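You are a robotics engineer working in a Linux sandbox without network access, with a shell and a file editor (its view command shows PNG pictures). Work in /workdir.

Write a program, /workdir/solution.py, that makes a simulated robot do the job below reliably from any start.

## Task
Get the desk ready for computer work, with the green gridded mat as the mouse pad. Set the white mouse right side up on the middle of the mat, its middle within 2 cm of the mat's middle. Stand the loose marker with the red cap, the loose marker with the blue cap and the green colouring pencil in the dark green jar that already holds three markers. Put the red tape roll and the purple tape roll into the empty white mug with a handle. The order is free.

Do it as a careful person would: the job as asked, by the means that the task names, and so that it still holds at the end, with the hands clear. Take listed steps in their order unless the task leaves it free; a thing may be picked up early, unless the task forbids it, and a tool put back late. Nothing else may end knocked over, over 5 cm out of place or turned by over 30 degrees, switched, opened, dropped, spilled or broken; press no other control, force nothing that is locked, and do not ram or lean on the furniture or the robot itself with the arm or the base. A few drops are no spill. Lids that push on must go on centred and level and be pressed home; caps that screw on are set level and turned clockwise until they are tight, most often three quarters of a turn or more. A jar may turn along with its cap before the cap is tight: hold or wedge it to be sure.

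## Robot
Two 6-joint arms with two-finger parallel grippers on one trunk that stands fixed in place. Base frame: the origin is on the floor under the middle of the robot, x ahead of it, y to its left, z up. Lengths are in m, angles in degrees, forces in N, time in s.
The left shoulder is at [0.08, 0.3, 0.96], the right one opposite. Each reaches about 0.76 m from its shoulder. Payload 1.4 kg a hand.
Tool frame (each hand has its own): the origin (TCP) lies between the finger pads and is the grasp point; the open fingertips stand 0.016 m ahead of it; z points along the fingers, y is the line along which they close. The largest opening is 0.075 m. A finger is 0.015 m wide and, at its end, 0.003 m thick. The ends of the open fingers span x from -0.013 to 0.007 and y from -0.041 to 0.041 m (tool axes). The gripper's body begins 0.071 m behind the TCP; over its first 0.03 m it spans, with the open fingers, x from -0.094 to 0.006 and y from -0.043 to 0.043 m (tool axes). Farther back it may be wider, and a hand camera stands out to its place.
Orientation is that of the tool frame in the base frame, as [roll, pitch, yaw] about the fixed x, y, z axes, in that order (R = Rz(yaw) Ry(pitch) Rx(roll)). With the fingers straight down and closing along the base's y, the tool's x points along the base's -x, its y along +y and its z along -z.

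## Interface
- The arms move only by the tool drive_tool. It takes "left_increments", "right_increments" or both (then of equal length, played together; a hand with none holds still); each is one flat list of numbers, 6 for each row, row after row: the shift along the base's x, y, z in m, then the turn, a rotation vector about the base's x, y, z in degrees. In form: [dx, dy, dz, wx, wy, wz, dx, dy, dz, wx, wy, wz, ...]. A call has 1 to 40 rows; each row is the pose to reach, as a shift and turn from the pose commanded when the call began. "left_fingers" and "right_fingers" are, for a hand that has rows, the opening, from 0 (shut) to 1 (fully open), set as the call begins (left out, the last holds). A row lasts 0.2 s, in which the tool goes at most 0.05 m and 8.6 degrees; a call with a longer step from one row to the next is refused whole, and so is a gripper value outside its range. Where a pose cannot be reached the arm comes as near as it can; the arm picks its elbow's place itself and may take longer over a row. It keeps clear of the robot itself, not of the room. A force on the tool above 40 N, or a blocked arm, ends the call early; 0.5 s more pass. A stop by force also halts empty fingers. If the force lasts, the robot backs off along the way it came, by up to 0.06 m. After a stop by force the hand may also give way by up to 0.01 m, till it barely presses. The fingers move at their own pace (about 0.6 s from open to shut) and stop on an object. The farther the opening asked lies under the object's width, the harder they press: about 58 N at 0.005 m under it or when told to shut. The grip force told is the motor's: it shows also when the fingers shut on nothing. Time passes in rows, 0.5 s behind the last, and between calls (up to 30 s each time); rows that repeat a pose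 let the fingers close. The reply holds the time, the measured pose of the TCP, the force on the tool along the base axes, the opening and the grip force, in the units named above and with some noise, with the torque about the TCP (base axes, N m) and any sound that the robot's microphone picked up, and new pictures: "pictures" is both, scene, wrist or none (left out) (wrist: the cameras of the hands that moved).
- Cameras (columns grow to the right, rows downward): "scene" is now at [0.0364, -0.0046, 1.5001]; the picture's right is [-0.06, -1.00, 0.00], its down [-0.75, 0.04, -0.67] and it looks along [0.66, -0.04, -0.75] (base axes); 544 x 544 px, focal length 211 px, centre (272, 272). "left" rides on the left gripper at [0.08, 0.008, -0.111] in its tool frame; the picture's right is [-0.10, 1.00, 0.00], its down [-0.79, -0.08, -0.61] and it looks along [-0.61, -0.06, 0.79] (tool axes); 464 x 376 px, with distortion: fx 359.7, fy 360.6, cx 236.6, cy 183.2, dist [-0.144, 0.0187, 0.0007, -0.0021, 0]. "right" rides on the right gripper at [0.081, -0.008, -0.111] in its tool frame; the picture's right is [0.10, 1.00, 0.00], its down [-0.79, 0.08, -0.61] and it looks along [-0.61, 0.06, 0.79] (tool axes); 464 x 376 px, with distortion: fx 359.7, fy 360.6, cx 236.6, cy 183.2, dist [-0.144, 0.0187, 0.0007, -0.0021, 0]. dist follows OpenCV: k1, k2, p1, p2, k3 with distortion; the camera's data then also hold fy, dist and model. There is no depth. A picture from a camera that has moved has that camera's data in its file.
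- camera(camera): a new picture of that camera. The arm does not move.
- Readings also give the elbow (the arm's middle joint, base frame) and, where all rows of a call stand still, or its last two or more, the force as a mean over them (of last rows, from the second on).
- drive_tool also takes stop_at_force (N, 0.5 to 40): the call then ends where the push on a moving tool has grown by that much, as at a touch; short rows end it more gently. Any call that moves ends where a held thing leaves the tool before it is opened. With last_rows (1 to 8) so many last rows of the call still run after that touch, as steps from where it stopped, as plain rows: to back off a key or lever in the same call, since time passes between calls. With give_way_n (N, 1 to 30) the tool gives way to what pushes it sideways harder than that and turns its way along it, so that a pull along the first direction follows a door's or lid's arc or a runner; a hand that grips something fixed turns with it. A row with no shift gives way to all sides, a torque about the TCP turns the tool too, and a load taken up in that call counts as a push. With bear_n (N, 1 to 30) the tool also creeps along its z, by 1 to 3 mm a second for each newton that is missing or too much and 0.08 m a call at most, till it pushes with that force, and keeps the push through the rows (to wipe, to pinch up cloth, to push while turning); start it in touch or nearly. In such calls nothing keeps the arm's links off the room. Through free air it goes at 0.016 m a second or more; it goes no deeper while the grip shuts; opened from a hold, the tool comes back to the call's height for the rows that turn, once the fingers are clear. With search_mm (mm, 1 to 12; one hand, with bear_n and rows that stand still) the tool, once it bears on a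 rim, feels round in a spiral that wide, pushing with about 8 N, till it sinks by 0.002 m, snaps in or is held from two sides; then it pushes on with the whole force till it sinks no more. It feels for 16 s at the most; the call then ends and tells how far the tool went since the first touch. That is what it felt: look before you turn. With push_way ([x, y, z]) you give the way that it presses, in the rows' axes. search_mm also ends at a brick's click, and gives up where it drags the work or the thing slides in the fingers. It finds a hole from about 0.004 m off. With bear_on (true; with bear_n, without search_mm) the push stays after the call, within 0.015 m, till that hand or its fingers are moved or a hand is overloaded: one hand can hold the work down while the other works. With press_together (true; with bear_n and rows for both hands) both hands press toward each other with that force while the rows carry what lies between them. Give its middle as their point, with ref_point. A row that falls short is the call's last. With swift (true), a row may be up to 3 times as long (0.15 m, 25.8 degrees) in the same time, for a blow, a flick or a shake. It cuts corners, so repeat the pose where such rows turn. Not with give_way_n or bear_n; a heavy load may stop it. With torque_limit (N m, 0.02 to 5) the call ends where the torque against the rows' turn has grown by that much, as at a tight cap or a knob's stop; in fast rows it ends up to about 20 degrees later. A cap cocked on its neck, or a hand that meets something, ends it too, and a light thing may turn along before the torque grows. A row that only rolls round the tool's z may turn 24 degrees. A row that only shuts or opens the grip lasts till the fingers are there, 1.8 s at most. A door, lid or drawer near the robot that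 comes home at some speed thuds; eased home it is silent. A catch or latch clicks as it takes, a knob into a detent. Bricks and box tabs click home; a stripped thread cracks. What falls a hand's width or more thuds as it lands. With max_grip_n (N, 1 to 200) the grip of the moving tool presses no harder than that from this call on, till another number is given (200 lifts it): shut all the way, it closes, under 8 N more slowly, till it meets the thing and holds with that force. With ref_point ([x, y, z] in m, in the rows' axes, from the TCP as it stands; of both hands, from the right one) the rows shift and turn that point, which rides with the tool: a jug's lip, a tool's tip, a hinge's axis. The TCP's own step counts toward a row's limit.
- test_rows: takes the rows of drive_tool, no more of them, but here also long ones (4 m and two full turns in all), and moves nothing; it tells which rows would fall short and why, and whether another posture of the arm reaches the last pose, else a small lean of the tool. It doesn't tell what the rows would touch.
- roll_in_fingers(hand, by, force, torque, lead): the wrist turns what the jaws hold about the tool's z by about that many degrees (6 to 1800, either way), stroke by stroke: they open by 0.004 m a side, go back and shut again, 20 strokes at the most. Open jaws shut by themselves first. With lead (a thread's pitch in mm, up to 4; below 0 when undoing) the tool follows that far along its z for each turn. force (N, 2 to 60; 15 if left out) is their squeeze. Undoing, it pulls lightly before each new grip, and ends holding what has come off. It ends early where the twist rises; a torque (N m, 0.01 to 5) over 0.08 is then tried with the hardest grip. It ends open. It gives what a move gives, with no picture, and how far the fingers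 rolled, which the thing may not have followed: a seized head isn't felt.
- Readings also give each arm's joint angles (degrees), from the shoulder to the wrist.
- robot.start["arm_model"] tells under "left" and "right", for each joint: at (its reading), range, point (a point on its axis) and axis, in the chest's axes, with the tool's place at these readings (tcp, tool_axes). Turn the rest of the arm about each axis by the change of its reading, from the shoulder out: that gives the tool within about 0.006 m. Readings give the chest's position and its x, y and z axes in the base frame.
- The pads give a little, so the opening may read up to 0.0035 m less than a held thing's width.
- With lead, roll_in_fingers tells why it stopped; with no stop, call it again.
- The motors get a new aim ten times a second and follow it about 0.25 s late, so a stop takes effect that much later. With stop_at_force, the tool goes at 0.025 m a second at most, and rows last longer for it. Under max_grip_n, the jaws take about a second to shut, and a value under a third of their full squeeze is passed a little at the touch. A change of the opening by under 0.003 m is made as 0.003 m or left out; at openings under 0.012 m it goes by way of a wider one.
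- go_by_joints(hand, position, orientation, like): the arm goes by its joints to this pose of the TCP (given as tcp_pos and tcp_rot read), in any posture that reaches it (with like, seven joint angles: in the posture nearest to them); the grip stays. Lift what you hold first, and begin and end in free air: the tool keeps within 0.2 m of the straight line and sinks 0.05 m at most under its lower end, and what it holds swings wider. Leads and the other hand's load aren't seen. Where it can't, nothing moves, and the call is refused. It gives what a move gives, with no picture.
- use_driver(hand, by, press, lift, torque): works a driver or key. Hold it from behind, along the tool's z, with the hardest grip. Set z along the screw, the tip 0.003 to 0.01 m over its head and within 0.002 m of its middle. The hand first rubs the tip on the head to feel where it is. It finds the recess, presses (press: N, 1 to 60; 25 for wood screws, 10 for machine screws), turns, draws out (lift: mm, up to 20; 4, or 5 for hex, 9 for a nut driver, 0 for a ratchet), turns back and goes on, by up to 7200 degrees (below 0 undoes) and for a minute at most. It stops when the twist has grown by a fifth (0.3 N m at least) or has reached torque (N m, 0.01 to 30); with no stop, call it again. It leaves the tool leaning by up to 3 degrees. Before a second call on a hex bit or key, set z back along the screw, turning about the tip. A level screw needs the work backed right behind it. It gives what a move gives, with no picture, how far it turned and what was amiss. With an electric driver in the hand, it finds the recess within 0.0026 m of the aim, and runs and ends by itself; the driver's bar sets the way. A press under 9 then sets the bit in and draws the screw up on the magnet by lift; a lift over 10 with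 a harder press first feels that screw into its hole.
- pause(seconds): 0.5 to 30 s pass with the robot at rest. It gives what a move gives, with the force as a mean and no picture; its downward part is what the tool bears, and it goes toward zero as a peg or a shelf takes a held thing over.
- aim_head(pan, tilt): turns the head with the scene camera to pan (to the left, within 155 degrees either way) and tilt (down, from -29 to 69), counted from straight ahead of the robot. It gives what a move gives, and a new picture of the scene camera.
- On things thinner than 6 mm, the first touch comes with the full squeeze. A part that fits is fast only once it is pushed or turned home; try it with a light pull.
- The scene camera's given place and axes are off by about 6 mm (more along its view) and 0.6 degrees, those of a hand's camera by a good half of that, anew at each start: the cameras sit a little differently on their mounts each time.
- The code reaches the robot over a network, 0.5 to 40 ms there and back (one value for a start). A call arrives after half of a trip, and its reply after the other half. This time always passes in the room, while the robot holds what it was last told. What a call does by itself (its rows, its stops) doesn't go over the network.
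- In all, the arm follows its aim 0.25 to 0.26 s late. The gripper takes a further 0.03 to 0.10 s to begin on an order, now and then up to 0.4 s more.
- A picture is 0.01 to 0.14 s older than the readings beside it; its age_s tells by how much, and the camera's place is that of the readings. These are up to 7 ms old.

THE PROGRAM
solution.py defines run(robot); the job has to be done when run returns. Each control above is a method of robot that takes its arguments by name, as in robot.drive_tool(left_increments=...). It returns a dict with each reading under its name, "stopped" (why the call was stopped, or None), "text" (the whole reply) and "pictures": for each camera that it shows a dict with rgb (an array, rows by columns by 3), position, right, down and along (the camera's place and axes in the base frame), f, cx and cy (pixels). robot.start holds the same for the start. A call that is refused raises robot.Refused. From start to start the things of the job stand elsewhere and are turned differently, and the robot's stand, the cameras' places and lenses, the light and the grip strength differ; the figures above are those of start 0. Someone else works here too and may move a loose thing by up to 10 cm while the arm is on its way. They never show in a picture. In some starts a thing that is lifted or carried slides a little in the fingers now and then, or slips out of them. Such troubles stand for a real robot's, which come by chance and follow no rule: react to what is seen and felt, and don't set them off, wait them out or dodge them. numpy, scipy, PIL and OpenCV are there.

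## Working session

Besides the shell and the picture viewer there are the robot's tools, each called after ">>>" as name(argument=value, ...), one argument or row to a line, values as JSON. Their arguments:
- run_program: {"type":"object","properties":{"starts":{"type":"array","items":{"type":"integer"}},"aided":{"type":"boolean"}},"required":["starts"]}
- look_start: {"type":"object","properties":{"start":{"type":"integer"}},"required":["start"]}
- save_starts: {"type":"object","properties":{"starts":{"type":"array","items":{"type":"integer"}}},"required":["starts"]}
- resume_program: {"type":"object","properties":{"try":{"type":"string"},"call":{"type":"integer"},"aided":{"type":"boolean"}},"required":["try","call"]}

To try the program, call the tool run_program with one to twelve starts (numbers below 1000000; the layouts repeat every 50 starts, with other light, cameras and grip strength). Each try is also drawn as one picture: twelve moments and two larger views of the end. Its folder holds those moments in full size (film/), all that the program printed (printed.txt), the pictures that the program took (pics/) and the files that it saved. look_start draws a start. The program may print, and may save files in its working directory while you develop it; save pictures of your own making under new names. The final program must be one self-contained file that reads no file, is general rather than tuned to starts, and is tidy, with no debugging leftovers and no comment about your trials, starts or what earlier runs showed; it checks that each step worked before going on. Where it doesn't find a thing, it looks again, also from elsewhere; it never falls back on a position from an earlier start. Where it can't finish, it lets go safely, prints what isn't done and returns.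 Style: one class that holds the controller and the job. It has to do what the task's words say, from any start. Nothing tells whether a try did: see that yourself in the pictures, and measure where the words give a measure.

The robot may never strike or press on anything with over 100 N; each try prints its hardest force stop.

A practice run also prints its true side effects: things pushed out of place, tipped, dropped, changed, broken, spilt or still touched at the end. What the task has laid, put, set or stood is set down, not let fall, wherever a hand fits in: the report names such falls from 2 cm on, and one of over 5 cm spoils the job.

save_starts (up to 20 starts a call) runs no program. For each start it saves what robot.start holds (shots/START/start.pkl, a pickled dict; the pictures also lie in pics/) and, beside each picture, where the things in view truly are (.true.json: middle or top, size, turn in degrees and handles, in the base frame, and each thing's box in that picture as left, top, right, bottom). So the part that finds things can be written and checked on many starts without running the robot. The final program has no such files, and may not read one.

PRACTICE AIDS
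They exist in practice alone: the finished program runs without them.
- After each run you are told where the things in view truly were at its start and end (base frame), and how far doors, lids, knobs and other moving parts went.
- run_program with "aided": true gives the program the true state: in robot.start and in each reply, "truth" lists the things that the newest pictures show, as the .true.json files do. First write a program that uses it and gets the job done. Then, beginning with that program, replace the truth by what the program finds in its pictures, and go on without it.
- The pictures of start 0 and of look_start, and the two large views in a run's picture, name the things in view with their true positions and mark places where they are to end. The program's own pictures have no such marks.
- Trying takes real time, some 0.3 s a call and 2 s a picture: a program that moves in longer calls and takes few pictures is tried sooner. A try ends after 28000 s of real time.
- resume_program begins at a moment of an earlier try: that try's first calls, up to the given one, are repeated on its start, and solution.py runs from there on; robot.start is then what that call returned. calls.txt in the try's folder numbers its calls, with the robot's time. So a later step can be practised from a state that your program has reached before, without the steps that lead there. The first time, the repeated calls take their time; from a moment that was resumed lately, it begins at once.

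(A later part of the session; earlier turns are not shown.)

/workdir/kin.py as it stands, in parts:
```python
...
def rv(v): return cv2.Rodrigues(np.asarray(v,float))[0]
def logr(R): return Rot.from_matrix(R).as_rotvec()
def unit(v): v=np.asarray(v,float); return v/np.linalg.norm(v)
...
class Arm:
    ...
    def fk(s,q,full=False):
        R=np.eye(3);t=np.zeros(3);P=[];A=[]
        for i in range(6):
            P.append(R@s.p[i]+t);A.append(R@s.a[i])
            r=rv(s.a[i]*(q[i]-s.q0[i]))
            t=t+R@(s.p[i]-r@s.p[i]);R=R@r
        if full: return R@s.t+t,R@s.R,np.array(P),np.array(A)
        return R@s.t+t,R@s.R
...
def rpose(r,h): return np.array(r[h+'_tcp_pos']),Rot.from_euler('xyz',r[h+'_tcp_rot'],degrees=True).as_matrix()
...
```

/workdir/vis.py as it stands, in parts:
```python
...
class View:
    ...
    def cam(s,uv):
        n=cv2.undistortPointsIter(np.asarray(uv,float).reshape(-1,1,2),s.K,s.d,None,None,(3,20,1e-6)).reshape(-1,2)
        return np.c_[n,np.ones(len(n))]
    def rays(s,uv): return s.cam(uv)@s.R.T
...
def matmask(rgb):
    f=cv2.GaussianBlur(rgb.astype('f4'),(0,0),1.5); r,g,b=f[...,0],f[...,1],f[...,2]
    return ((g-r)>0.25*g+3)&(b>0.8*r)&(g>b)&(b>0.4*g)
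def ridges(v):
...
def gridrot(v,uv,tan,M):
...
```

View /workdir/v/a.png

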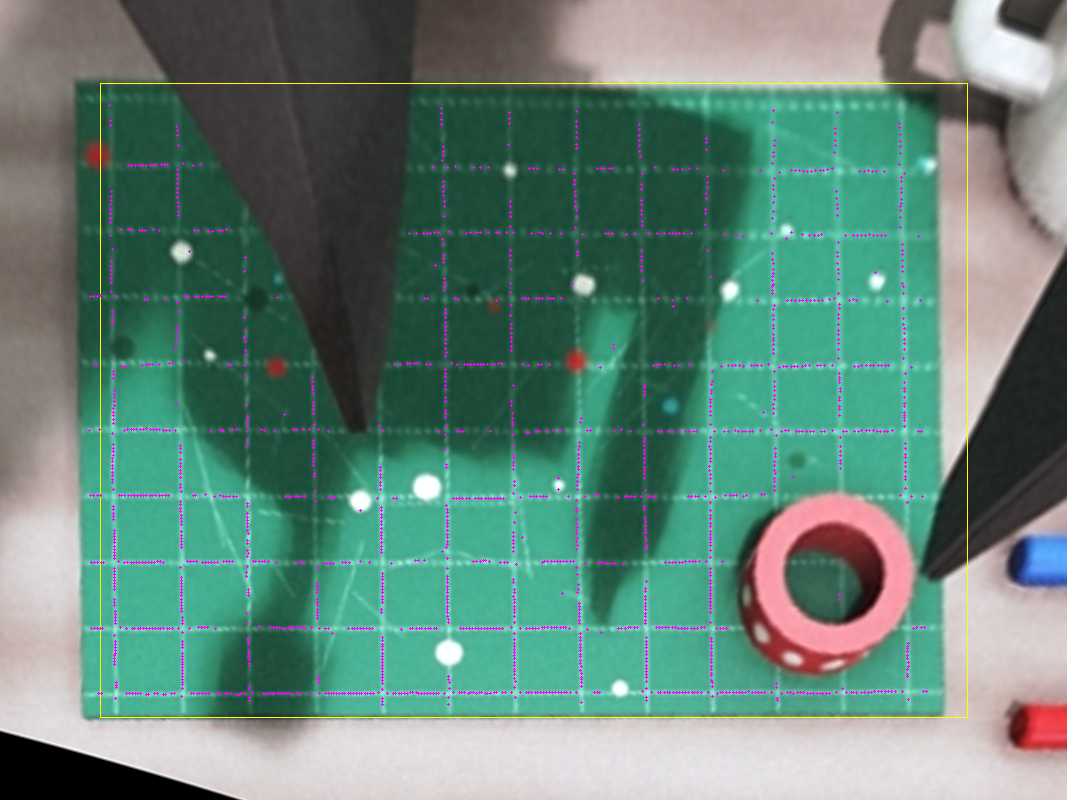

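```bash
cd /workdir && cat >> vis.py <<'E'
def gridpose(v,tcp,c,yaw):
    """true camera pose from the mat grid; mat frame: x long side"""
    M=rv([0,0,yaw]); uv,tan=ridges(v)
    if len(uv)<150: return None
    R,a,ax,ok=gridrot(v,uv,tan,M); a=a[ok]; ax=ax[ok]
    p=M.T@(tcp-c)+R@v.R.T@(v.p-tcp); off=np.array([0,.01]); I=np.arange(len(a))
    def co(R,p): r=a@R.T; return (p[:2]-r[:,:2]*p[2]/r[:,2:3]-off)[I,ax]
    best=None
    for dz in np.arange(-.025,.025,.002):
        u=co(R,p+[0,0,dz]); f=[np.exp(2j*np.pi*u[ax==k]/.02).sum() for k in(0,1)]
        if best is None or np.abs(f).sum()>best[0]: best=(np.abs(f).sum(),p+np.r_[-np.angle(f)*.02/2/np.pi,dz])
    p=best[1]
    def res(x): return ((co(rv(x[3:])@R,x[:3])+.01)%.02-.01)*1000
    x=np.r_[p,0,0,0]
    for sc in(1.5,.3): x=least_squares(res,x,loss='cauchy',f_scale=sc).x
    good=np.abs(res(x))<.5
    R=rv(x[3:])@R; p=x[:3]
    yy,xx=np.mgrid[2:v.rgb.shape[0]:4,2:v.rgb.shape[1]:4]; m=matmask(v.rgb)[yy,xx].ravel(); br=(v.rgb.max(2)[yy,xx].ravel()>110)&~m
    r=v.cam(np.c_[xx.ravel(),yy.ravel()])@R.T; P=p[:2]-r[:,:2]*p[2]/np.minimum(r[:,2:3],-1e-3)
    sc={}
    for i in range(-2,3):
        for j in range(-2,3):
            ins=np.all(np.abs(P+[.02*i,.02*j])<[.13,.095],1); sc[i,j]=(ins&m).sum()-(ins&br).sum()-3*(i*i+j*j)
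    i,j=max(sc,key=sc.get); p=p+[.02*i,.02*j,0]
    return c+M@p,M@R,good.sum(),good.mean()
E
cat > an2.py <<'E'
from vis import *
import sys
np.set_printoptions(precision=1,suppress=True,linewidth=200)
D={}
for run in sys.argv[1:]:
    L=pickle.load(open(f'runs/{run}/log.pkl','rb')); st=L[0][2]
    mt=[t for t in st['truth'] if t['name']=='craft mat'][0]; c=np.r_[mt['centre'][:2],.752]
    for h in('left','right'):
        A=Arm(st['arm_model'][h],np.array(st['chest position'])); D[run,h]=(A,[])
        qp=None
        for n,k,r in L:
            q=np.radians(r[h+'_joint angles'])[J]
            if n=='drive_tool' and k.get('pictures') and h in r['pictures'] and h+'_fingers' not in k:
                v=View(r['pictures'][h]); t,T=rpose(r,h); g=gridpose(v,t,c,np.radians(mt['yaw']))
                if g is None: continue
                E=g[1]@v.R.T; tt=g[0]+E@(t-v.p)
                if g[3]>.7: D[run,h][1].append(dict(q=q,t=t,T=T,tt=tt,TT=E@T,dq=q-qp))
                if run==sys.argv[1] and h=='left': print(h,g[2],round(g[3],2),'dp',(tt-t)*1000,'dR',np.degrees(logr(E)),'tool',np.degrees(T.T@logr(E)),'q',np.degrees(q).round())
            qp=q
pickle.dump(D,open('D.pkl','wb'))
E
python3 an2.py 004_start2 004_start14
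cat > an3.py <<'E'
from vis import *
np.set_printoptions(precision=2,suppress=True,linewidth=200)
D=pickle.load(open('D.pkl','rb'))
for key,(A,S) in D.items():
    def res(x):
        o=[]
        for s in S:
            p0,R0=A.fk(s['q']); p,R=A.fk(s['q']+x[:6]); p=p+R@x[6:9]+s['t']-p0; R=R@rv(x[9:12])@R0.T@s['T']
            o.append(np.r_[(p-s['tt'])*1000,np.degrees(logr(R@s['TT'].T))*3])
        return np.r_[np.ravel(o),x[6:9]/.003,x[9:12]/.006]
    x=least_squares(res,np.zeros(12),loss='soft_l1').x; r=res(x)[:-6].reshape(-1,6)
    print(key,len(S),np.degrees(x[:6]),x[6:9]*1000,np.degrees(x[9:]),'rms',r.std(0)/[1,1,1,3,3,3])
E
python3 an3.py
```

```text
left 149 0.07 dp [10.2 19.6 -1. ] dR [-2.5 -0.1  0.4] tool [ 2.   1.5 -0.1] q [10. 33. 78. 67. 56. 53.]
left 161 0.06 dp [11.6 -0.9  8.5] dR [-1.5  1.1  0.9] tool [ 1.4  1.  -1.1] q [20. 42. 71. 65. 69. 32.]
left 133 0.07 dp [11.1 -3.1  1.5] dR [-1.1  1.3  0.4] tool [ 1.7  0.1 -0.5] q [ 50.  30.  90.  55. 120.  -7.]
left 165 0.06 dp [-3.8 -5.  -3.6] dR [-3.   2.4 -0.5] tool [ 1.6 -3.5 -0.6] q [ 42.  26. 100.  39. 110. -64.]
left 131 0.07 dp [  6.1 -11.6  -4.1] dR [0.9 0.1 1.1] tool [-0.5 -1.1 -0.7] q [ 37.  19. 110.  27.  92.  98.]
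left 151 0.07 dp [11.2 -8.4 17.8] dR [0.8 2.8 1. ] tool [-1.3  1.9 -2. ] q [20. 29. 86. 53. 68. 33.]
left 149 0.06 dp [-12.3  11.2  -2. ] dR [ 0.3 -0.   0.9] tool [ 0.  -0.4 -0.8] q [ 32.  47.  58.  66.  89. 106.]
left 104 0.08 dp [-0.8 12.   6.9] dR [-0.3  1.2  0.7] tool [-0.6  0.9 -1. ] q [ 47.   5. 120.  29. 101.  78.]
left 175 0.06 dp [-14.4 -10.2   5.1] dR [-0.2 -0.2  0.9] tool [ 0.5  0.  -0.7] q [21. 42. 70. 63. 71. 92.]
left 156 0.07 dp [9.6 9.7 8. ] dR [0.3 1.9 1.9] tool [-1.2  0.6 -2.4] q [27. 35. 85. 50. 76. 71.]
left 135 0.07 dp [  8.  -17.2   7.1] dR [1.5 1.8 0.8] tool [-2.  -1.1 -1. ] q [24. 19. 99. 42. 78. 95.]
left 125 0.08 dp [-9.9  0.6  4.9] dR [-1.9  0.5  0. ] tool [ 1.9  0.2 -0.3] q [ 10.  25. 101.  44.  54.   8.]
left 157 0.07 dp [-5.4 -0.7 -0.6] dR [-2.7  0.7  0.5] tool [ 2.4 -1.4 -0.7] q [ 29.  44.  63.  70.  86. -15.]
left 105 0.08 dp [ 5.7 -6.9  2.3] dR [-0.3  1.1  0.9] tool [-0.   1.2 -0.9] q [ 50.  19. 103.  45. 112.  40.]
left 104 0.07 dp [10.8 -6.9 -2.7] dR [-0.7  0.7  0.8] tool [ 0.9 -0.2 -0.9] q [ 55.  17. 111.  39. 124. -41.]
left 147 0.07 dp [10.7 -8.7  3.3] dR [-0.5  1.8  0.4] tool [ 1.9 -0.4 -0.2] q [ 54.  22. 110.  32. 130. -46.]
left 151 0.07 dp [10.4 -8.3  3.1] dR [-0.8  0.8  1.5] tool [ 1.2  0.3 -1.4] q [ 37.  45.  63.  72. 101.  -4.]
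left 130 0.08 dp [ 8.8 -3.2  4.8] dR [-1.4 -0.   0.2] tool [ 1.4 -0.3 -0.3] q [  5.  21. 102.  47.  59.   2.]
left 114 0.07 dp [ 8.3 -3.6 15.4] dR [-0.6  2.   0.5] tool [ 0.7  1.7 -1.1] q [27. 20. 92. 56. 79. 20.]
left 96 0.07 dp [-7.4 -2.4  1.9] dR [-1.6  1.4  0. ] tool [ 1.7  1.  -0.8] q [ 38.  12. 115.  30.  96.  24.]
left 111 0.07 dp [ 4.  -7.   3.9] dR [-0.3  0.2  0.7] tool [ 0.  -0.1 -0.8] q [ 30.  10. 115.  30.  85.  15.]
left 144 0.07 dp [  9.4 -11.3  10.1] dR [1.5 1.7 1.5] tool [-1.7  1.1 -1.9] q [25. 39. 70. 61. 76. 30.]
left 168 0.07 dp [16.2 -0.5  8.4] dR [-1.3  2.9  0.6] tool [ 1.7  2.1 -1.8] q [15. 50. 59. 67. 62.  7.]
left 159 0.07 dp [-8.5 -7.1  3.3] dR [-0.3 -0.6  1.7] tool [-0.2 -0.8 -1.6] q [ 25.  53.  48.  78.  83. -13.]
('004_start2', 'left') 0 [0. 0. 0. 0. 0. 0.] [0. 0. 0.] [0. 0. 0.] rms [nan nan nan nan nan nan]
('004_start2', 'right') 0 [0. 0. 0. 0. 0. 0.] [0. 0. 0.] [0. 0. 0.] rms [nan nan nan nan nan nan]
('004_start14', 'left') 0 [0. 0. 0. 0. 0. 0.] [0. 0. 0.] [0. 0. 0.] rms [nan nan nan nan nan nan]
('004_start14', 'right') 0 [0. 0. 0. 0. 0. 0.] [0. 0. 0.] [0. 0. 0.] rms [nan nan nan nan nan nan]
numpy/_core/_methods.py:222: RuntimeWarning: Degrees of freedom <= 0 for slice
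  ret = _var(a, axis=axis, dtype=dtype, out=out, ddof=ddof,
numpy/_core/_methods.py:180: RuntimeWarning: invalid value encountered in divide
  arrmean = um.true_divide(arrmean, div, out=arrmean,
numpy/_core/_methods.py:211: RuntimeWarning: invalid value encountered in divide
  ret = um.true_divide(
```

```bash
cd /workdir && sed -i 's/a=a\[ok\]; ax=ax\[ok\]/a=a[ok]; ax=1-ax[ok]/' vis.py && python3 an2.py 004_start2 004_start14 | head -16; python3 an2.py 004_start2 004_start14 >/dev/null; python3 an3.py
```

```text
left 1987 0.97 dp [-4.   5.4  7.3] dR [-1.  -0.5  0.9] tool [ 1.4  0.  -0.3] q [10. 33. 78. 67. 56. 53.]
left 2440 0.97 dp [-1.8  6.1  5.3] dR [-0.9 -0.3  1.1] tool [ 1.  -0.4 -0.8] q [20. 42. 71. 65. 69. 32.]
left 1749 0.87 dp [-2.9  4.2  0.2] dR [-0.7  0.2  0.9] tool [ 0.6  0.1 -1. ] q [ 50.  30.  90.  55. 120.  -7.]
left 2464 0.97 dp [-1.9  1.4  2.8] dR [-0.7  0.2  0.2] tool [ 0.1 -0.6 -0.5] q [ 42.  26. 100.  39. 110. -64.]
left 1898 0.96 dp [-8.3  3.1  2. ] dR [-0.7  0.2 -0.1] tool [ 0.2  0.7 -0.2] q [ 37.  19. 110.  27.  92.  98.]
left 2148 0.96 dp [-4.4  4.9  4.8] dR [-0.9 -0.3  0.5] tool [ 0.9 -0.3 -0.4] q [20. 29. 86. 53. 68. 33.]
left 2293 0.97 dp [-3.1  2.9  5.4] dR [-1.3  0.3  0.7] tool [ 0.1  1.2 -0.9] q [ 32.  47.  58.  66.  89. 106.]
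left 1186 0.92 dp [-8.   5.   0.2] dR [-0.6  0.4  0.2] tool [ 0.2  0.5 -0.5] q [ 47.   5. 120.  29. 101.  78.]
left 2610 0.95 dp [-4.8  2.8  7.8] dR [-1.2 -0.3  0.5] tool [ 0.8  1.  -0.3] q [21. 42. 70. 63. 71. 92.]
left 2200 0.97 dp [-4.1  5.4  4.2] dR [-0.9  0.1  0.8] tool [ 0.7  0.5 -0.8] q [27. 35. 85. 50. 76. 71.]
left 1850 0.95 dp [-8.2  2.2  4.9] dR [-1.1 -0.1  0.1] tool [ 0.5  0.9 -0.3] q [24. 19. 99. 42. 78. 95.]
left 1442 0.93 dp [-3.8  5.8  5.4] dR [-1.  -0.4  0.6] tool [ 0.9 -0.8 -0.2] q [ 10.  25. 101.  44.  54.   8.]
left 2252 0.97 dp [0.6 5.  3.9] dR [-0.9 -0.1  1. ] tool [ 0.5 -0.8 -1. ] q [ 29.  44.  63.  70.  86. -15.]
left 1205 0.88 dp [-5.7  5.1  0.1] dR [-0.6  0.4  0.6] tool [ 0.3  0.4 -0.8] q [ 50.  19. 103.  45. 112.  40.]
left 1365 0.94 dp [-3.2  3.7  0.8] dR [-0.5  0.3  0.6] tool [ 0.4 -0.1 -0.7] q [ 55.  17. 111.  39. 124. -41.]
left 2007 0.95 dp [-3.9  2.3  0.9] dR [-0.6  0.3  0.1] tool [ 0.3 -0.4 -0.4] q [ 54.  22. 110.  32. 130. -46.]
('004_start2', 'left') 24 [-0.45 -0.99  1.81 -1.33 -1.09  0.18] [ 1.03  2.62 -5.13] [-0.23 -0.08 -0.02] rms [0.76 0.87 1.37 0.24 0.14 0.21]
('004_start2', 'right') 24 [ 1.1  -0.64  1.39 -1.75  2.03  0.28] [ 0.06  1.81 -0.53] [-0.28 -0.02 -0.02] rms [1.19 1.03 1.47 0.17 0.27 0.18]
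('004_start14', 'left') 24 [ 1.64 -1.02  1.91 -2.6   2.98  3.22] [-5.4   1.16 -2.26] [ 0.14 -0.19 -0.01] rms [0.84 1.71 0.81 0.2  0.24 0.16]
('004_start14', 'right') 24 [ 2.   -0.86  1.78 -3.06  3.09 -0.78] [-0.15 -1.89 -3.54] [0.08 0.11 0.02] rms [1.42 1.67 1.6  0.25 0.41 0.19]
```

```bash
cd /workdir
cat > an3.py <<'E'
from vis import *
np.set_printoptions(precision=2,suppress=True,linewidth=220)
D=pickle.load(open('D.pkl','rb'))
def grav(A,q):
    t,R,P,Ax=A.fk(q,True)
    ms=[(1,1.3,(P[1]+P[2])/2),(2,.95,(P[2]+P[3])/2),(3,.46,P[4]),(4,.35,P[5]),(5,.7,t+R@[-.035,0,-.09])]
    return np.array([sum(m*9.81*np.cross(c-P[j],[0,0,-1])@Ax[j] for k,m,c in ms if k>=j) for j in range(6)])
import sys
for mode in sys.argv[1:]:
  print('--',mode)
  for key,(A,S) in D.items():
    for s in S: s['g']=grav(A,s['q']); s['f']=A.fk(s['q'])
    def res(x):
        o=[]
        for s in S:
            dq=x[:6].copy();k=12;b=np.zeros(6);dl=0
            for m in mode:
                y=x[k:k+6];k+=6
                if m=='g': dq+=y*s['g']
                if m=='b': dq+=y*np.sign(s['dq'])
                if m=='s': dq+=y*np.tanh(s['g']/.03)
                if m=='k': dq+=y*(s['q']-A.q0)
                if m=='B': b=y
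                if m=='L': t,R,P,Ax=A.fk(s['q'],True); dl=y[0]*unit(P[2]-P[1])+y[1]*unit(P[3]-P[2])+y[2]*Ax[1]
            p0,R0=s['f']; p,R=A.fk(s['q']+dq); p=p+R@x[6:9]+s['t']-p0+dl; R=R@rv(x[9:12])@R0.T@s['T']
            p=A.p[0]+rv(b[3:])@(p-A.p[0])+b[:3]; R=rv(b[3:])@R
            o.append(np.r_[(p-s['tt'])*1000,np.degrees(logr(R@s['TT'].T))*3])
        return np.r_[np.ravel(o),x[6:9]/.003,x[9:12]/.006,x[12:]/.02]
    x=least_squares(res,np.zeros(12+6*len(mode)),loss='soft_l1').x; r=res(x)[:6*len(S)].reshape(-1,6)
    print(np.degrees(x[:6]),x[6:9]*1000,'|',np.degrees(x[12:]),'rms',r.std(0)/[1,1,1,3,3,3])
E
python3 an3.py g b s k gs gsb
```

```text
-- g
[-0.43 -0.72  2.18 -1.42 -1.03  0.19] [ 1.14  2.63 -5.4 ] | [-0.   -0.02 -0.09  0.28 -0.23  0.01] rms [0.72 0.94 1.38 0.19 0.14 0.21]
[ 1.12 -0.99 -0.28 -1.51  1.97  0.32] [-0.22  1.47 -0.45] | [-0.    0.03  0.33 -0.49  0.02  1.21] rms [1.   0.87 1.43 0.24 0.29 0.17]
[ 1.63 -1.69  1.81 -2.48  2.88  3.21] [-5.55  1.2  -1.46] | [-0.    0.05  0.05 -0.3   0.55  0.16] rms [0.66 1.55 0.59 0.28 0.24 0.16]
[ 2.02 -1.59  1.71 -2.79  2.99 -0.73] [-0.66 -2.41 -3.13] | [ 0.    0.06  0.03 -0.42  0.01  0.86] rms [1.12 1.44 1.33 0.35 0.44 0.19]
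-- b
[-0.43 -0.81  1.72 -1.38 -1.03  0.22] [ 1.28  2.83 -5.87] | [-0.11 -0.08 -0.01 -0.02  0.01 -0.05] rms [0.62 0.58 1.37 0.23 0.12 0.15]
[ 1.12 -0.74  1.49 -1.8   2.05  0.31] [-0.03  1.78 -0.36] | [ 0.03 -0.12 -0.13 -0.    0.01 -0.16] rms [1.17 0.94 1.48 0.17 0.27 0.14]
[ 1.63 -1.01  1.96 -2.67  2.96  3.21] [-5.36  1.21 -2.56] | [-0.09 -0.04 -0.11 -0.01 -0.06 -0.06] rms [0.74 1.54 0.86 0.22 0.25 0.1 ]
[ 2.02 -0.92  1.81 -3.05  3.09 -0.74] [-0.36 -2.01 -3.41] | [ 0.05 -0.07 -0.13  0.01  0.04 -0.17] rms [1.47 1.37 1.56 0.26 0.43 0.16]
-- s
[-0.45 -0.96  1.8  -1.33 -1.08  0.18] [ 1.03  2.6  -5.24] | [ 0.    0.    0.    0.   -0.03  0.01] rms [0.77 0.88 1.36 0.23 0.15 0.21]
[ 1.11 -0.63  1.29 -1.63  2.02  0.37] [ 0.1   1.75 -0.29] | [-0.    0.   -0.   -0.    0.03  0.38] rms [1.14 0.97 1.47 0.24 0.22 0.12]
[ 1.65 -1.09  1.87 -2.5   2.95  3.26] [-5.37  1.25 -1.65] | [ 0.    0.   -0.   -0.    0.13  0.1 ] rms [0.8  1.61 0.85 0.25 0.2  0.15]
[ 2.01 -0.81  1.66 -2.93  3.09 -0.7 ] [-0.14 -1.95 -3.45] | [ 0.   -0.    0.   -0.    0.01  0.35] rms [1.4  1.61 1.61 0.3  0.38 0.14]
-- k
[-0.83 -1.41  1.64 -1.14 -1.    0.21] [ 0.97  2.53 -2.39] | [ 0.71  0.26  0.13 -0.42  0.19 -0.09] rms [0.73 0.9  1.31 0.16 0.14 0.23]
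[ 0.9  -0.72  1.66 -2.15  2.08  0.42] [-0.63  1.26  0.97] | [ 0.44 -0.61 -0.86 -0.49  0.11 -0.21] rms [0.8  0.6  1.59 0.19 0.27 0.16]
[ 1.34 -1.32  2.29 -3.33  2.94  3.2 ] [-5.67  0.72  0.07] | [ 0.5  -0.56 -1.12 -1.04 -0.34 -0.05] rms [0.75 1.19 0.69 0.22 0.17 0.18]
[ 1.74 -1.16  2.07 -3.51  3.11 -0.62] [-1.1  -2.75 -1.32] | [ 0.57 -0.44 -1.03 -0.72  0.08 -0.21] rms [1.13 1.04 1.48 0.29 0.41 0.19]
-- gs
[-0.44 -0.73  2.22 -1.41 -1.04  0.19] [ 1.13  2.65 -5.37] | [ 0.   -0.02 -0.1   0.28 -0.38 -0.01 -0.    0.    0.   -0.    0.05  0.02] rms [0.72 0.93 1.37 0.2  0.14 0.21]
[ 1.12 -0.94 -0.17 -1.37  1.97  0.39] [-0.24  1.41 -0.4 ] | [-0.    0.03  0.29 -0.5  -0.13  0.02 -0.   -0.   -0.   -0.    0.02  0.41] rms [0.94 0.81 1.4  0.28 0.28 0.12]
[ 1.63 -1.68  2.   -2.42  2.84  3.24] [-5.6   1.27 -1.35] | [ 0.    0.05  0.   -0.3   0.14  0.   -0.   -0.   -0.    0.    0.13  0.11] rms [0.66 1.5  0.57 0.31 0.23 0.15]
[ 2.03 -1.54  1.74 -2.62  2.99 -0.65] [-0.71 -2.47 -3.13] | [ 0.    0.07  0.   -0.44  0.    0.02 -0.    0.    0.   -0.   -0.03  0.42] rms [1.08 1.39 1.31 0.38 0.44 0.14]
-- gsb
[-0.42 -1.16  2.11 -1.43 -1.02  0.22] [ 1.25  2.82 -5.91] | [ 0.    0.04 -0.08  0.17 -0.41 -0.03 -0.   -0.    0.   -0.    0.07 -0.02 -0.12 -0.13 -0.01 -0.01 -0.02 -0.05] rms [0.61 0.6  1.33 0.22 0.12 0.16]
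[ 1.13 -1.31  0.34 -1.44  2.02  0.4 ] [-0.26  1.46  0.11] | [-0.    0.06  0.2  -0.33 -0.05  0.02  0.    0.    0.   -0.   -0.    0.37  0.05 -0.12 -0.07 -0.03  0.03 -0.06] rms [1.   0.83 1.35 0.25 0.27 0.1 ]
[ 1.65 -1.88  3.24 -2.56  2.86  3.26] [-5.56  1.52 -1.69] | [ 0.    0.08 -0.24 -0.15 -0.01 -0.01 -0.    0.   -0.   -0.    0.17  0.09 -0.09 -0.13 -0.1  -0.02 -0.05 -0.06] rms [0.59 1.37 0.59 0.32 0.21 0.09]
[ 2.04 -1.87  2.3  -2.62  3.05 -0.65] [-0.76 -2.42 -2.46] | [-0.    0.09 -0.11 -0.27  0.15  0.01 -0.   -0.    0.   -0.   -0.07  0.38  0.08 -0.09 -0.05 -0.03  0.05 -0.08] rms [1.18 1.3  1.29 0.34 0.45 0.12]
```

```bash
cd /workdir && python3 an3.py B L sbB | cut -c1-230; cat >> an3.py <<'E'
    if len(sys.argv)==2 and key[0]=='004_start2' and key[1]=='left':
        for s,e in list(zip(S,r))[:24]: print(np.degrees(s['q']).round(),np.sign(s['dq']),e/[1,1,1,3,3,3])
E
python3 an3.py s | head -26
```

```text
-- B
[-0.65 -0.05  1.67 -1.74 -1.99  0.3 ] [ 0.69  3.57 -4.22] | [-0.09  0.04  0.19  0.79 -0.97  0.01] rms [0.63 0.75 0.46 0.11 0.11 0.14]
[ 0.48 -0.18  0.19 -1.33  1.25 -0.  ] [-1.09  0.82  2.35] | [-0.39  0.01  0.06 -0.73 -0.44  0.  ] rms [0.38 0.6  0.57 0.07 0.09 0.12]
[ 0.81 -0.92  0.67 -2.12  2.55  2.56] [-6.46  1.33  1.16] | [-0.46 -0.09  0.05  0.44  0.2  -0.02] rms [0.46 0.72 0.39 0.1  0.09 0.12]
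[ 0.8  -0.21  0.4  -2.88  2.2  -1.64] [-2.03 -3.14  0.94] | [-0.68  0.15  0.24 -0.74 -0.22 -0.02] rms [0.46 0.61 0.53 0.08 0.07 0.13]
-- L
[-0.89 -1.04  1.72 -1.18 -1.13 -0.23] [ 0.99  3.09 -4.87] | [-0.02  0.02 -0.2   0.    0.    0.  ] rms [0.72 0.82 1.49 0.16 0.12 0.21]
[ 0.77 -0.21  0.46 -1.44  1.93 -0.03] [-0.71  1.06 -0.91] | [-0.14 -0.13  0.18  0.    0.    0.  ] rms [0.85 0.84 1.53 0.12 0.19 0.16]
[ 1.17 -0.36  0.52 -2.08  2.8   2.78] [-5.99  1.37 -2.86] | [-0.21 -0.17 -0.19  0.    0.    0.  ] rms [1.03 0.96 0.61 0.13 0.16 0.13]
[ 1.44 -0.09  0.4  -2.67  2.89 -1.31] [-1.37 -3.02 -4.35] | [-0.16 -0.2   0.29  0.    0.    0.  ] rms [1.58 1.17 1.39 0.16 0.26 0.15]
-- sbB
[-0.63  0.35  1.51 -1.85 -1.97  0.3 ] [ 0.88  3.5  -4.23] | [ 0.   -0.   -0.    0.    0.06 -0.08 -0.12 -0.05 -0.01 -0.01 -0.03 -0.05 -0.12  0.07  0.24  0.68 -1.1   0.  ] rms [0.47 0.34 0.38 0.09 0.1  0.07]
[ 0.48  0.17  0.01 -1.36  1.26 -0.02] [-1.15  0.78  1.93] | [-0.    0.   -0.    0.    0.01  0.04 -0.08 -0.05 -0.01 -0.01 -0.03 -0.05 -0.42 -0.    0.08 -0.63 -0.53 -0.01] rms [0.32 0.57 0.45 0.07 0.07 0.06]
[ 0.85 -0.56  0.59 -2.2   2.56  2.56] [-6.35  1.32  1.35] | [ 0.    0.   -0.    0.    0.08 -0.08 -0.1  -0.03 -0.   -0.   -0.03 -0.06 -0.47 -0.08  0.08  0.3  -0.01 -0.01] rms [0.41 0.43 0.35 0.09 0.09 0.05]
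[ 0.79  0.07  0.24 -2.91  2.2  -1.66] [-2.11 -3.18  0.45] | [-0.   -0.   -0.    0.    0.    0.   -0.07 -0.04 -0.01 -0.   -0.04 -0.06 -0.7   0.14  0.25 -0.67 -0.29 -0.02] rms [0.39 0.62 0.42 0.07 0.07 0.07]
-- s
[-0.45 -0.96  1.8  -1.33 -1.08  0.18] [ 1.03  2.6  -5.24] | [ 0.    0.    0.    0.   -0.03  0.01] rms [0.77 0.88 1.36 0.23 0.15 0.21]
[10. 33. 78. 67. 56. 53.] [ 1.  1. -1. -1. -1.  1.] [ 0.38 -0.28 -2.56  0.05  0.4  -0.36]
[20. 42. 71. 65. 69. 32.] [ 1.  1. -1. -1.  1. -1.] [-0.51 -1.09 -0.46 -0.1   0.21 -0.48]
[ 50.  30.  90.  55. 120.  -7.] [ 1. -1.  1. -1.  1. -1.] [-0.26 -0.47  2.38 -0.37 -0.04 -0.38]
[ 42.  26. 100.  39. 110. -64.] [-1. -1.  1. -1. -1. -1.] [-0.37  1.68  0.26 -0.55 -0.14  0.05]
[ 37.  19. 110.  27.  92.  98.] [-1. -1.  1. -1. -1.  1.] [ 1.01  0.76  1.47 -0.26  0.2   0.29]
[20. 29. 86. 53. 68. 33.] [-1.  1. -1.  1. -1. -1.] [ 0.5   0.61 -0.97 -0.1   0.23 -0.09]
[ 32.  47.  58.  66.  89. 106.] [ 1.  1. -1.  1.  1.  1.] [-0.56 -1.46  0.25  0.27  0.08 -0.2 ]
[ 47.   5. 120.  29. 101.  78.] [ 1. -1.  1. -1.  1. -1.] [ 1.   -0.01  1.19 -0.26  0.05  0.06]
[21. 42. 70. 63. 71. 92.] [-1.  1. -1.  1. -1.  1.] [ 1.34  0.25 -1.37  0.2   0.48 -0.03]
[27. 35. 85. 50. 76. 71.] [ 1. -1.  1. -1.  1. -1.] [-0.37 -1.15  1.14 -0.08  0.11 -0.35]
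[24. 19. 99. 42. 78. 95.] [-1. -1.  1. -1.  1.  1.] [ 1.68  1.04 -0.68  0.07  0.3   0.15]
[ 10.  25. 101.  44.  54.   8.] [-1.  1.  1.  1. -1. -1.] [-0.22  0.27 -2.52  0.04  0.13 -0.09]
[ 29.  44.  63.  70.  86. -15.] [ 1.  1. -1.  1.  1. -1.] [-0.9  -1.11  0.15 -0.16 -0.   -0.42]
[ 50.  19. 103.  45. 112.  40.] [ 1. -1.  1. -1.  1.  1.] [ 0.47 -0.27  1.88 -0.33 -0.1  -0.12]
[ 55.  17. 111.  39. 124. -41.] [ 1. -1.  1. -1.  1. -1.] [ 0.02  0.29  0.91 -0.66  0.05 -0.33]
[ 54.  22. 110.  32. 130. -46.] [-1.  1. -1. -1.  1. -1.] [ 0.38  1.66  0.99 -0.57  0.03  0.07]
[ 37.  45.  63.  72. 101.  -4.] [-1.  1. -1.  1. -1.  1.] [ 0.48  0.84  1.22 -0.18  0.1  -0.19]
[  5.  21. 102.  47.  59.   2.] [-1. -1.  1. -1. -1.  1.] [-0.6  -0.38 -3.1   0.19  0.06 -0.05]
[27. 20. 92. 56. 79. 20.] [ 1. -1. -1.  1.  1.  1.] [ 0.86  0.93 -0.67 -0.19  0.15  0.03]
[ 38.  12. 115.  30.  96.  24.] [ 1. -1.  1. -1.  1.  1.] [-0.64  0.02 -0.15 -0.17 -0.1   0.04]
[ 30.  10. 115.  30.  85.  15.] [-1. -1. -1.  0. -1. -1.] [ 0.3   0.6  -0.7  -0.27 -0.02  0.1 ]
[25. 39. 70. 61. 76. 30.] [-1.  1. -1.  1. -1.  1.] [ 0.72  0.76 -0.05 -0.11  0.14 -0.01]
[15. 50. 59. 67. 62.  7.] [-1.  1. -1.  1. -1. -1.] [-0.23  0.04 -0.04 -0.01  0.09 -0.13]
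[ 25.  53.  48.  78.  83. -13.] [ 1.  1. -1.  1.  1. -1.] [-1.71 -1.41  0.15  0.02  0.14 -0.47]
```

```bash
cd /workdir && python3 - <<'E'
from vis import *
rows=[]
L=pickle.load(open('runs/004_start14/log.pkl','rb'))
h='left'
S=[r['pictures'][h]['rgb'] for n,k,r in L if n=='drive_tool' and k.get('pictures') and h in r['pictures'] and h+'_fingers' not in k]
F=[(r['pictures'][h]['rgb'],r[h+'_grip_width']) for n,k,r in L if h+'_fingers' in k]
print([f[1] for f in F])
m=np.mean(S,0).astype('u1')
g=lambda a:(255*(a/255.)**.6).astype('u1')[...,::-1]
z=lambda a,x,y: cv2.resize(a[y:y+47,x:x+58],(464,376),interpolation=cv2.INTER_NEAREST)
cv2.imwrite('v/a.png',np.vstack([np.hstack([g(m),g(z(m,115,135)),g(z(m,305,120))]),np.hstack([g(F[0][0]),g(F[2][0]),g(F[3][0])])]))
E
```

```text
[0.045, 0.023, 0.011, 0.0]
```

View /workdir/v/a.png

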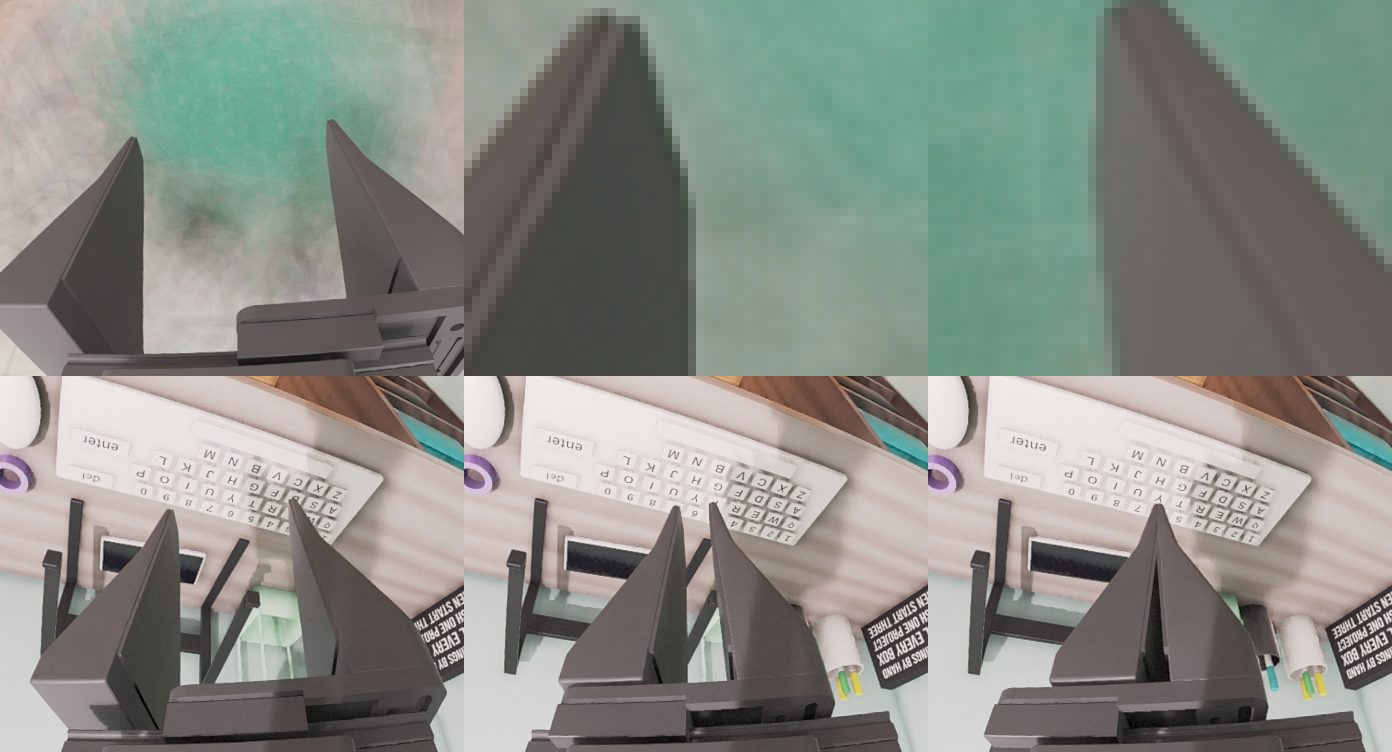

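```bash
cd /workdir && cat > an4.py <<'E'
from vis import *
np.set_printoptions(precision=1,suppress=True,linewidth=200)
for run,h,off,rot in(('004_start14','left',[-6.35,1.32,1.35],[.14,-.19,0]),('004_start2','right',[-1.15,.78,1.93],[-.28,0,0])):
    L=pickle.load(open(f'runs/{run}/log.pkl','rb'))
    S=[r for n,k,r in L if n=='drive_tool' and k.get('pictures') and h in r['pictures'] and h+'_fingers' not in k]
    m=np.mean([r['pictures'][h]['rgb'] for r in S],0); v=View(S[0]['pictures'][h]); t,T=rpose(S[0],h)
    Q=rv(np.radians(rot)); print(T.T@(v.p-t)*1000)
    v.p=Q@T.T@(v.p-t)+np.array(off)/1000; v.R=Q@T.T@v.R
    g=m[...,1]; gx=np.abs(ndi.gaussian_filter(g,1,order=(0,1)))
    dark=g<92
    for y in list(range(120,180,8))+list(range(180,300,20)):
        d=np.diff(dark[y].astype(int)); a=np.nonzero(d==1)[0]; b=np.nonzero(d==-1)[0]
        def sub(x):
            k=np.arange(max(x-2,0),min(x+4,464)); w=gx[y,k]**2; return (k*w).sum()/w.sum()
        def hit(x,ax,val): r=v.rays([[sub(x),y]])[0]; return (v.p+r*(val-v.p[ax])/r[ax])*1000
        o=f'{y} '
        if (a<230).any() and (b<230).any(): o+=f"L out {hit(a[a<230][0],0,.006)} in {hit(b[b<230][-1],1,-.0375)} "
        if (a>240).any() and (b>240).any(): o+=f"R out {hit(b[b>240][-1],0,.006)} in {hit(a[a>240][0],1,.0375)}"
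        print(o)
E
python3 an4.py
```

```text
[  80.8    9.  -111.5]
120 R out [ 6.  42.  13.9] in [10.2 37.5  6.8]
128 R out [ 6.  43.1  7.5] in [ 5.7 37.5  8.8]
136 L out [  6.  -39.5  14.9] in [  7.9 -37.5  11.3] R out [ 6.  44.2  1.5] in [ 2.2 37.5  8.8]
144 L out [  6.  -40.8   9. ] in [  1.5 -37.5  15.7] R out [ 6.  45.2 -4.1] in [-1.1 37.5  8.3]
152 L out [  6.  -41.8   3.4] in [ -2.4 -37.5  15.5] R out [ 6.  46.2 -9.4] in [-3.4 37.5  6.2]
160 L out [  6.  -42.7  -1.8] in [ -6.1 -37.5  15.1] R out [  6.   47.7 -14.3] in [-5.6 37.5  3.8]
168 L out [  6.  -43.6  -6.8] in [ -8.6 -37.5  12.6] R out [  6.   49.6 -19.1] in [-7.5 37.5  1.3]
176 L out [  6.  -44.4 -11.4] in [-10.9 -37.5  10.2] R out [  6.   51.6 -23.5] in [-9.5 37.5 -1.2]
180 L out [  6.  -45.1 -13.6] in [-12.1 -37.5   8.9] R out [  6.   52.5 -25.6] in [-10.4  37.5  -2.5]
200 L out [  6.  -49.3 -23.8] in [-131.1  -37.5  134.1] R out [  6.   56.6 -35.5] in [-14.9  37.5  -8.9]
220 L out [  6.  -53.1 -32.8] in [-253.9  -37.5  235.8] R out [  6.   60.3 -44.1] in [-18.9  37.5 -15.6]
240 L out [  6.  -56.5 -41.1] in [-97.3 -37.5  54.2] 
260 L out [  6.  -59.6 -48.6] in [-32.1 -37.5 -17.4] R out [  6.   21.5 -53.6] in [-171.3   37.5   92.7]
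280 
[  80.3   -8.2 -111. ]
120 
128 
136 L out [  6.  -42.1  10.4] in [  5.8 -37.5  11.4] 
144 L out [  6.  -43.2   4.4] in [  2.2 -37.5  11.4] 
152 L out [  6.  -44.2  -1.2] in [ -1.3 -37.5  10.9] R out [ 6.  41.1 11.3] in [ 3.5 37.5 14.6]
160 L out [  6.  -45.2  -6.4] in [ -4.  -37.5   9.3] R out [ 6.  42.1  5.7] in [-0.5 37.5 14.6]
168 L out [  6.  -53.9 -12.3] in [ -6.2 -37.5   6.9] R out [ 6.  43.   0.5] in [-4.3 37.5 14.2]
176 L out [  6.  -48.2 -16.1] in [ -8.4 -37.5   4.4] R out [ 6.  43.9 -4.5] in [-7.  37.5 12. ]
180 L out [  6.  -49.2 -18.4] in [ -9.3 -37.5   3. ] R out [ 6.  44.4 -6.9] in [-8.1 37.5 10.7]
200 L out [  6.  -53.4 -28.8] in [-14.5 -37.5  -3. ] R out [  6.   47.6 -17.7] in [-13.9  37.5   4.5]
220 L out [  6.  -57.4 -38.1] in [-18.6 -37.5 -10. ] R out [  6.   51.6 -27.3] in [-19.3  37.5  -1.9]
240 L out [  6.  -60.8 -46.3] in [-22.6 -37.5 -16.7] R out [  6.   55.3 -36. ] in [-23.8  37.5  -8.9]
260 R out [  6.   58.6 -43.9] in [-28.6  37.5 -15.5]
280 R out [  6.   61.6 -51.2] in [-32.8  37.5 -22.1]
```

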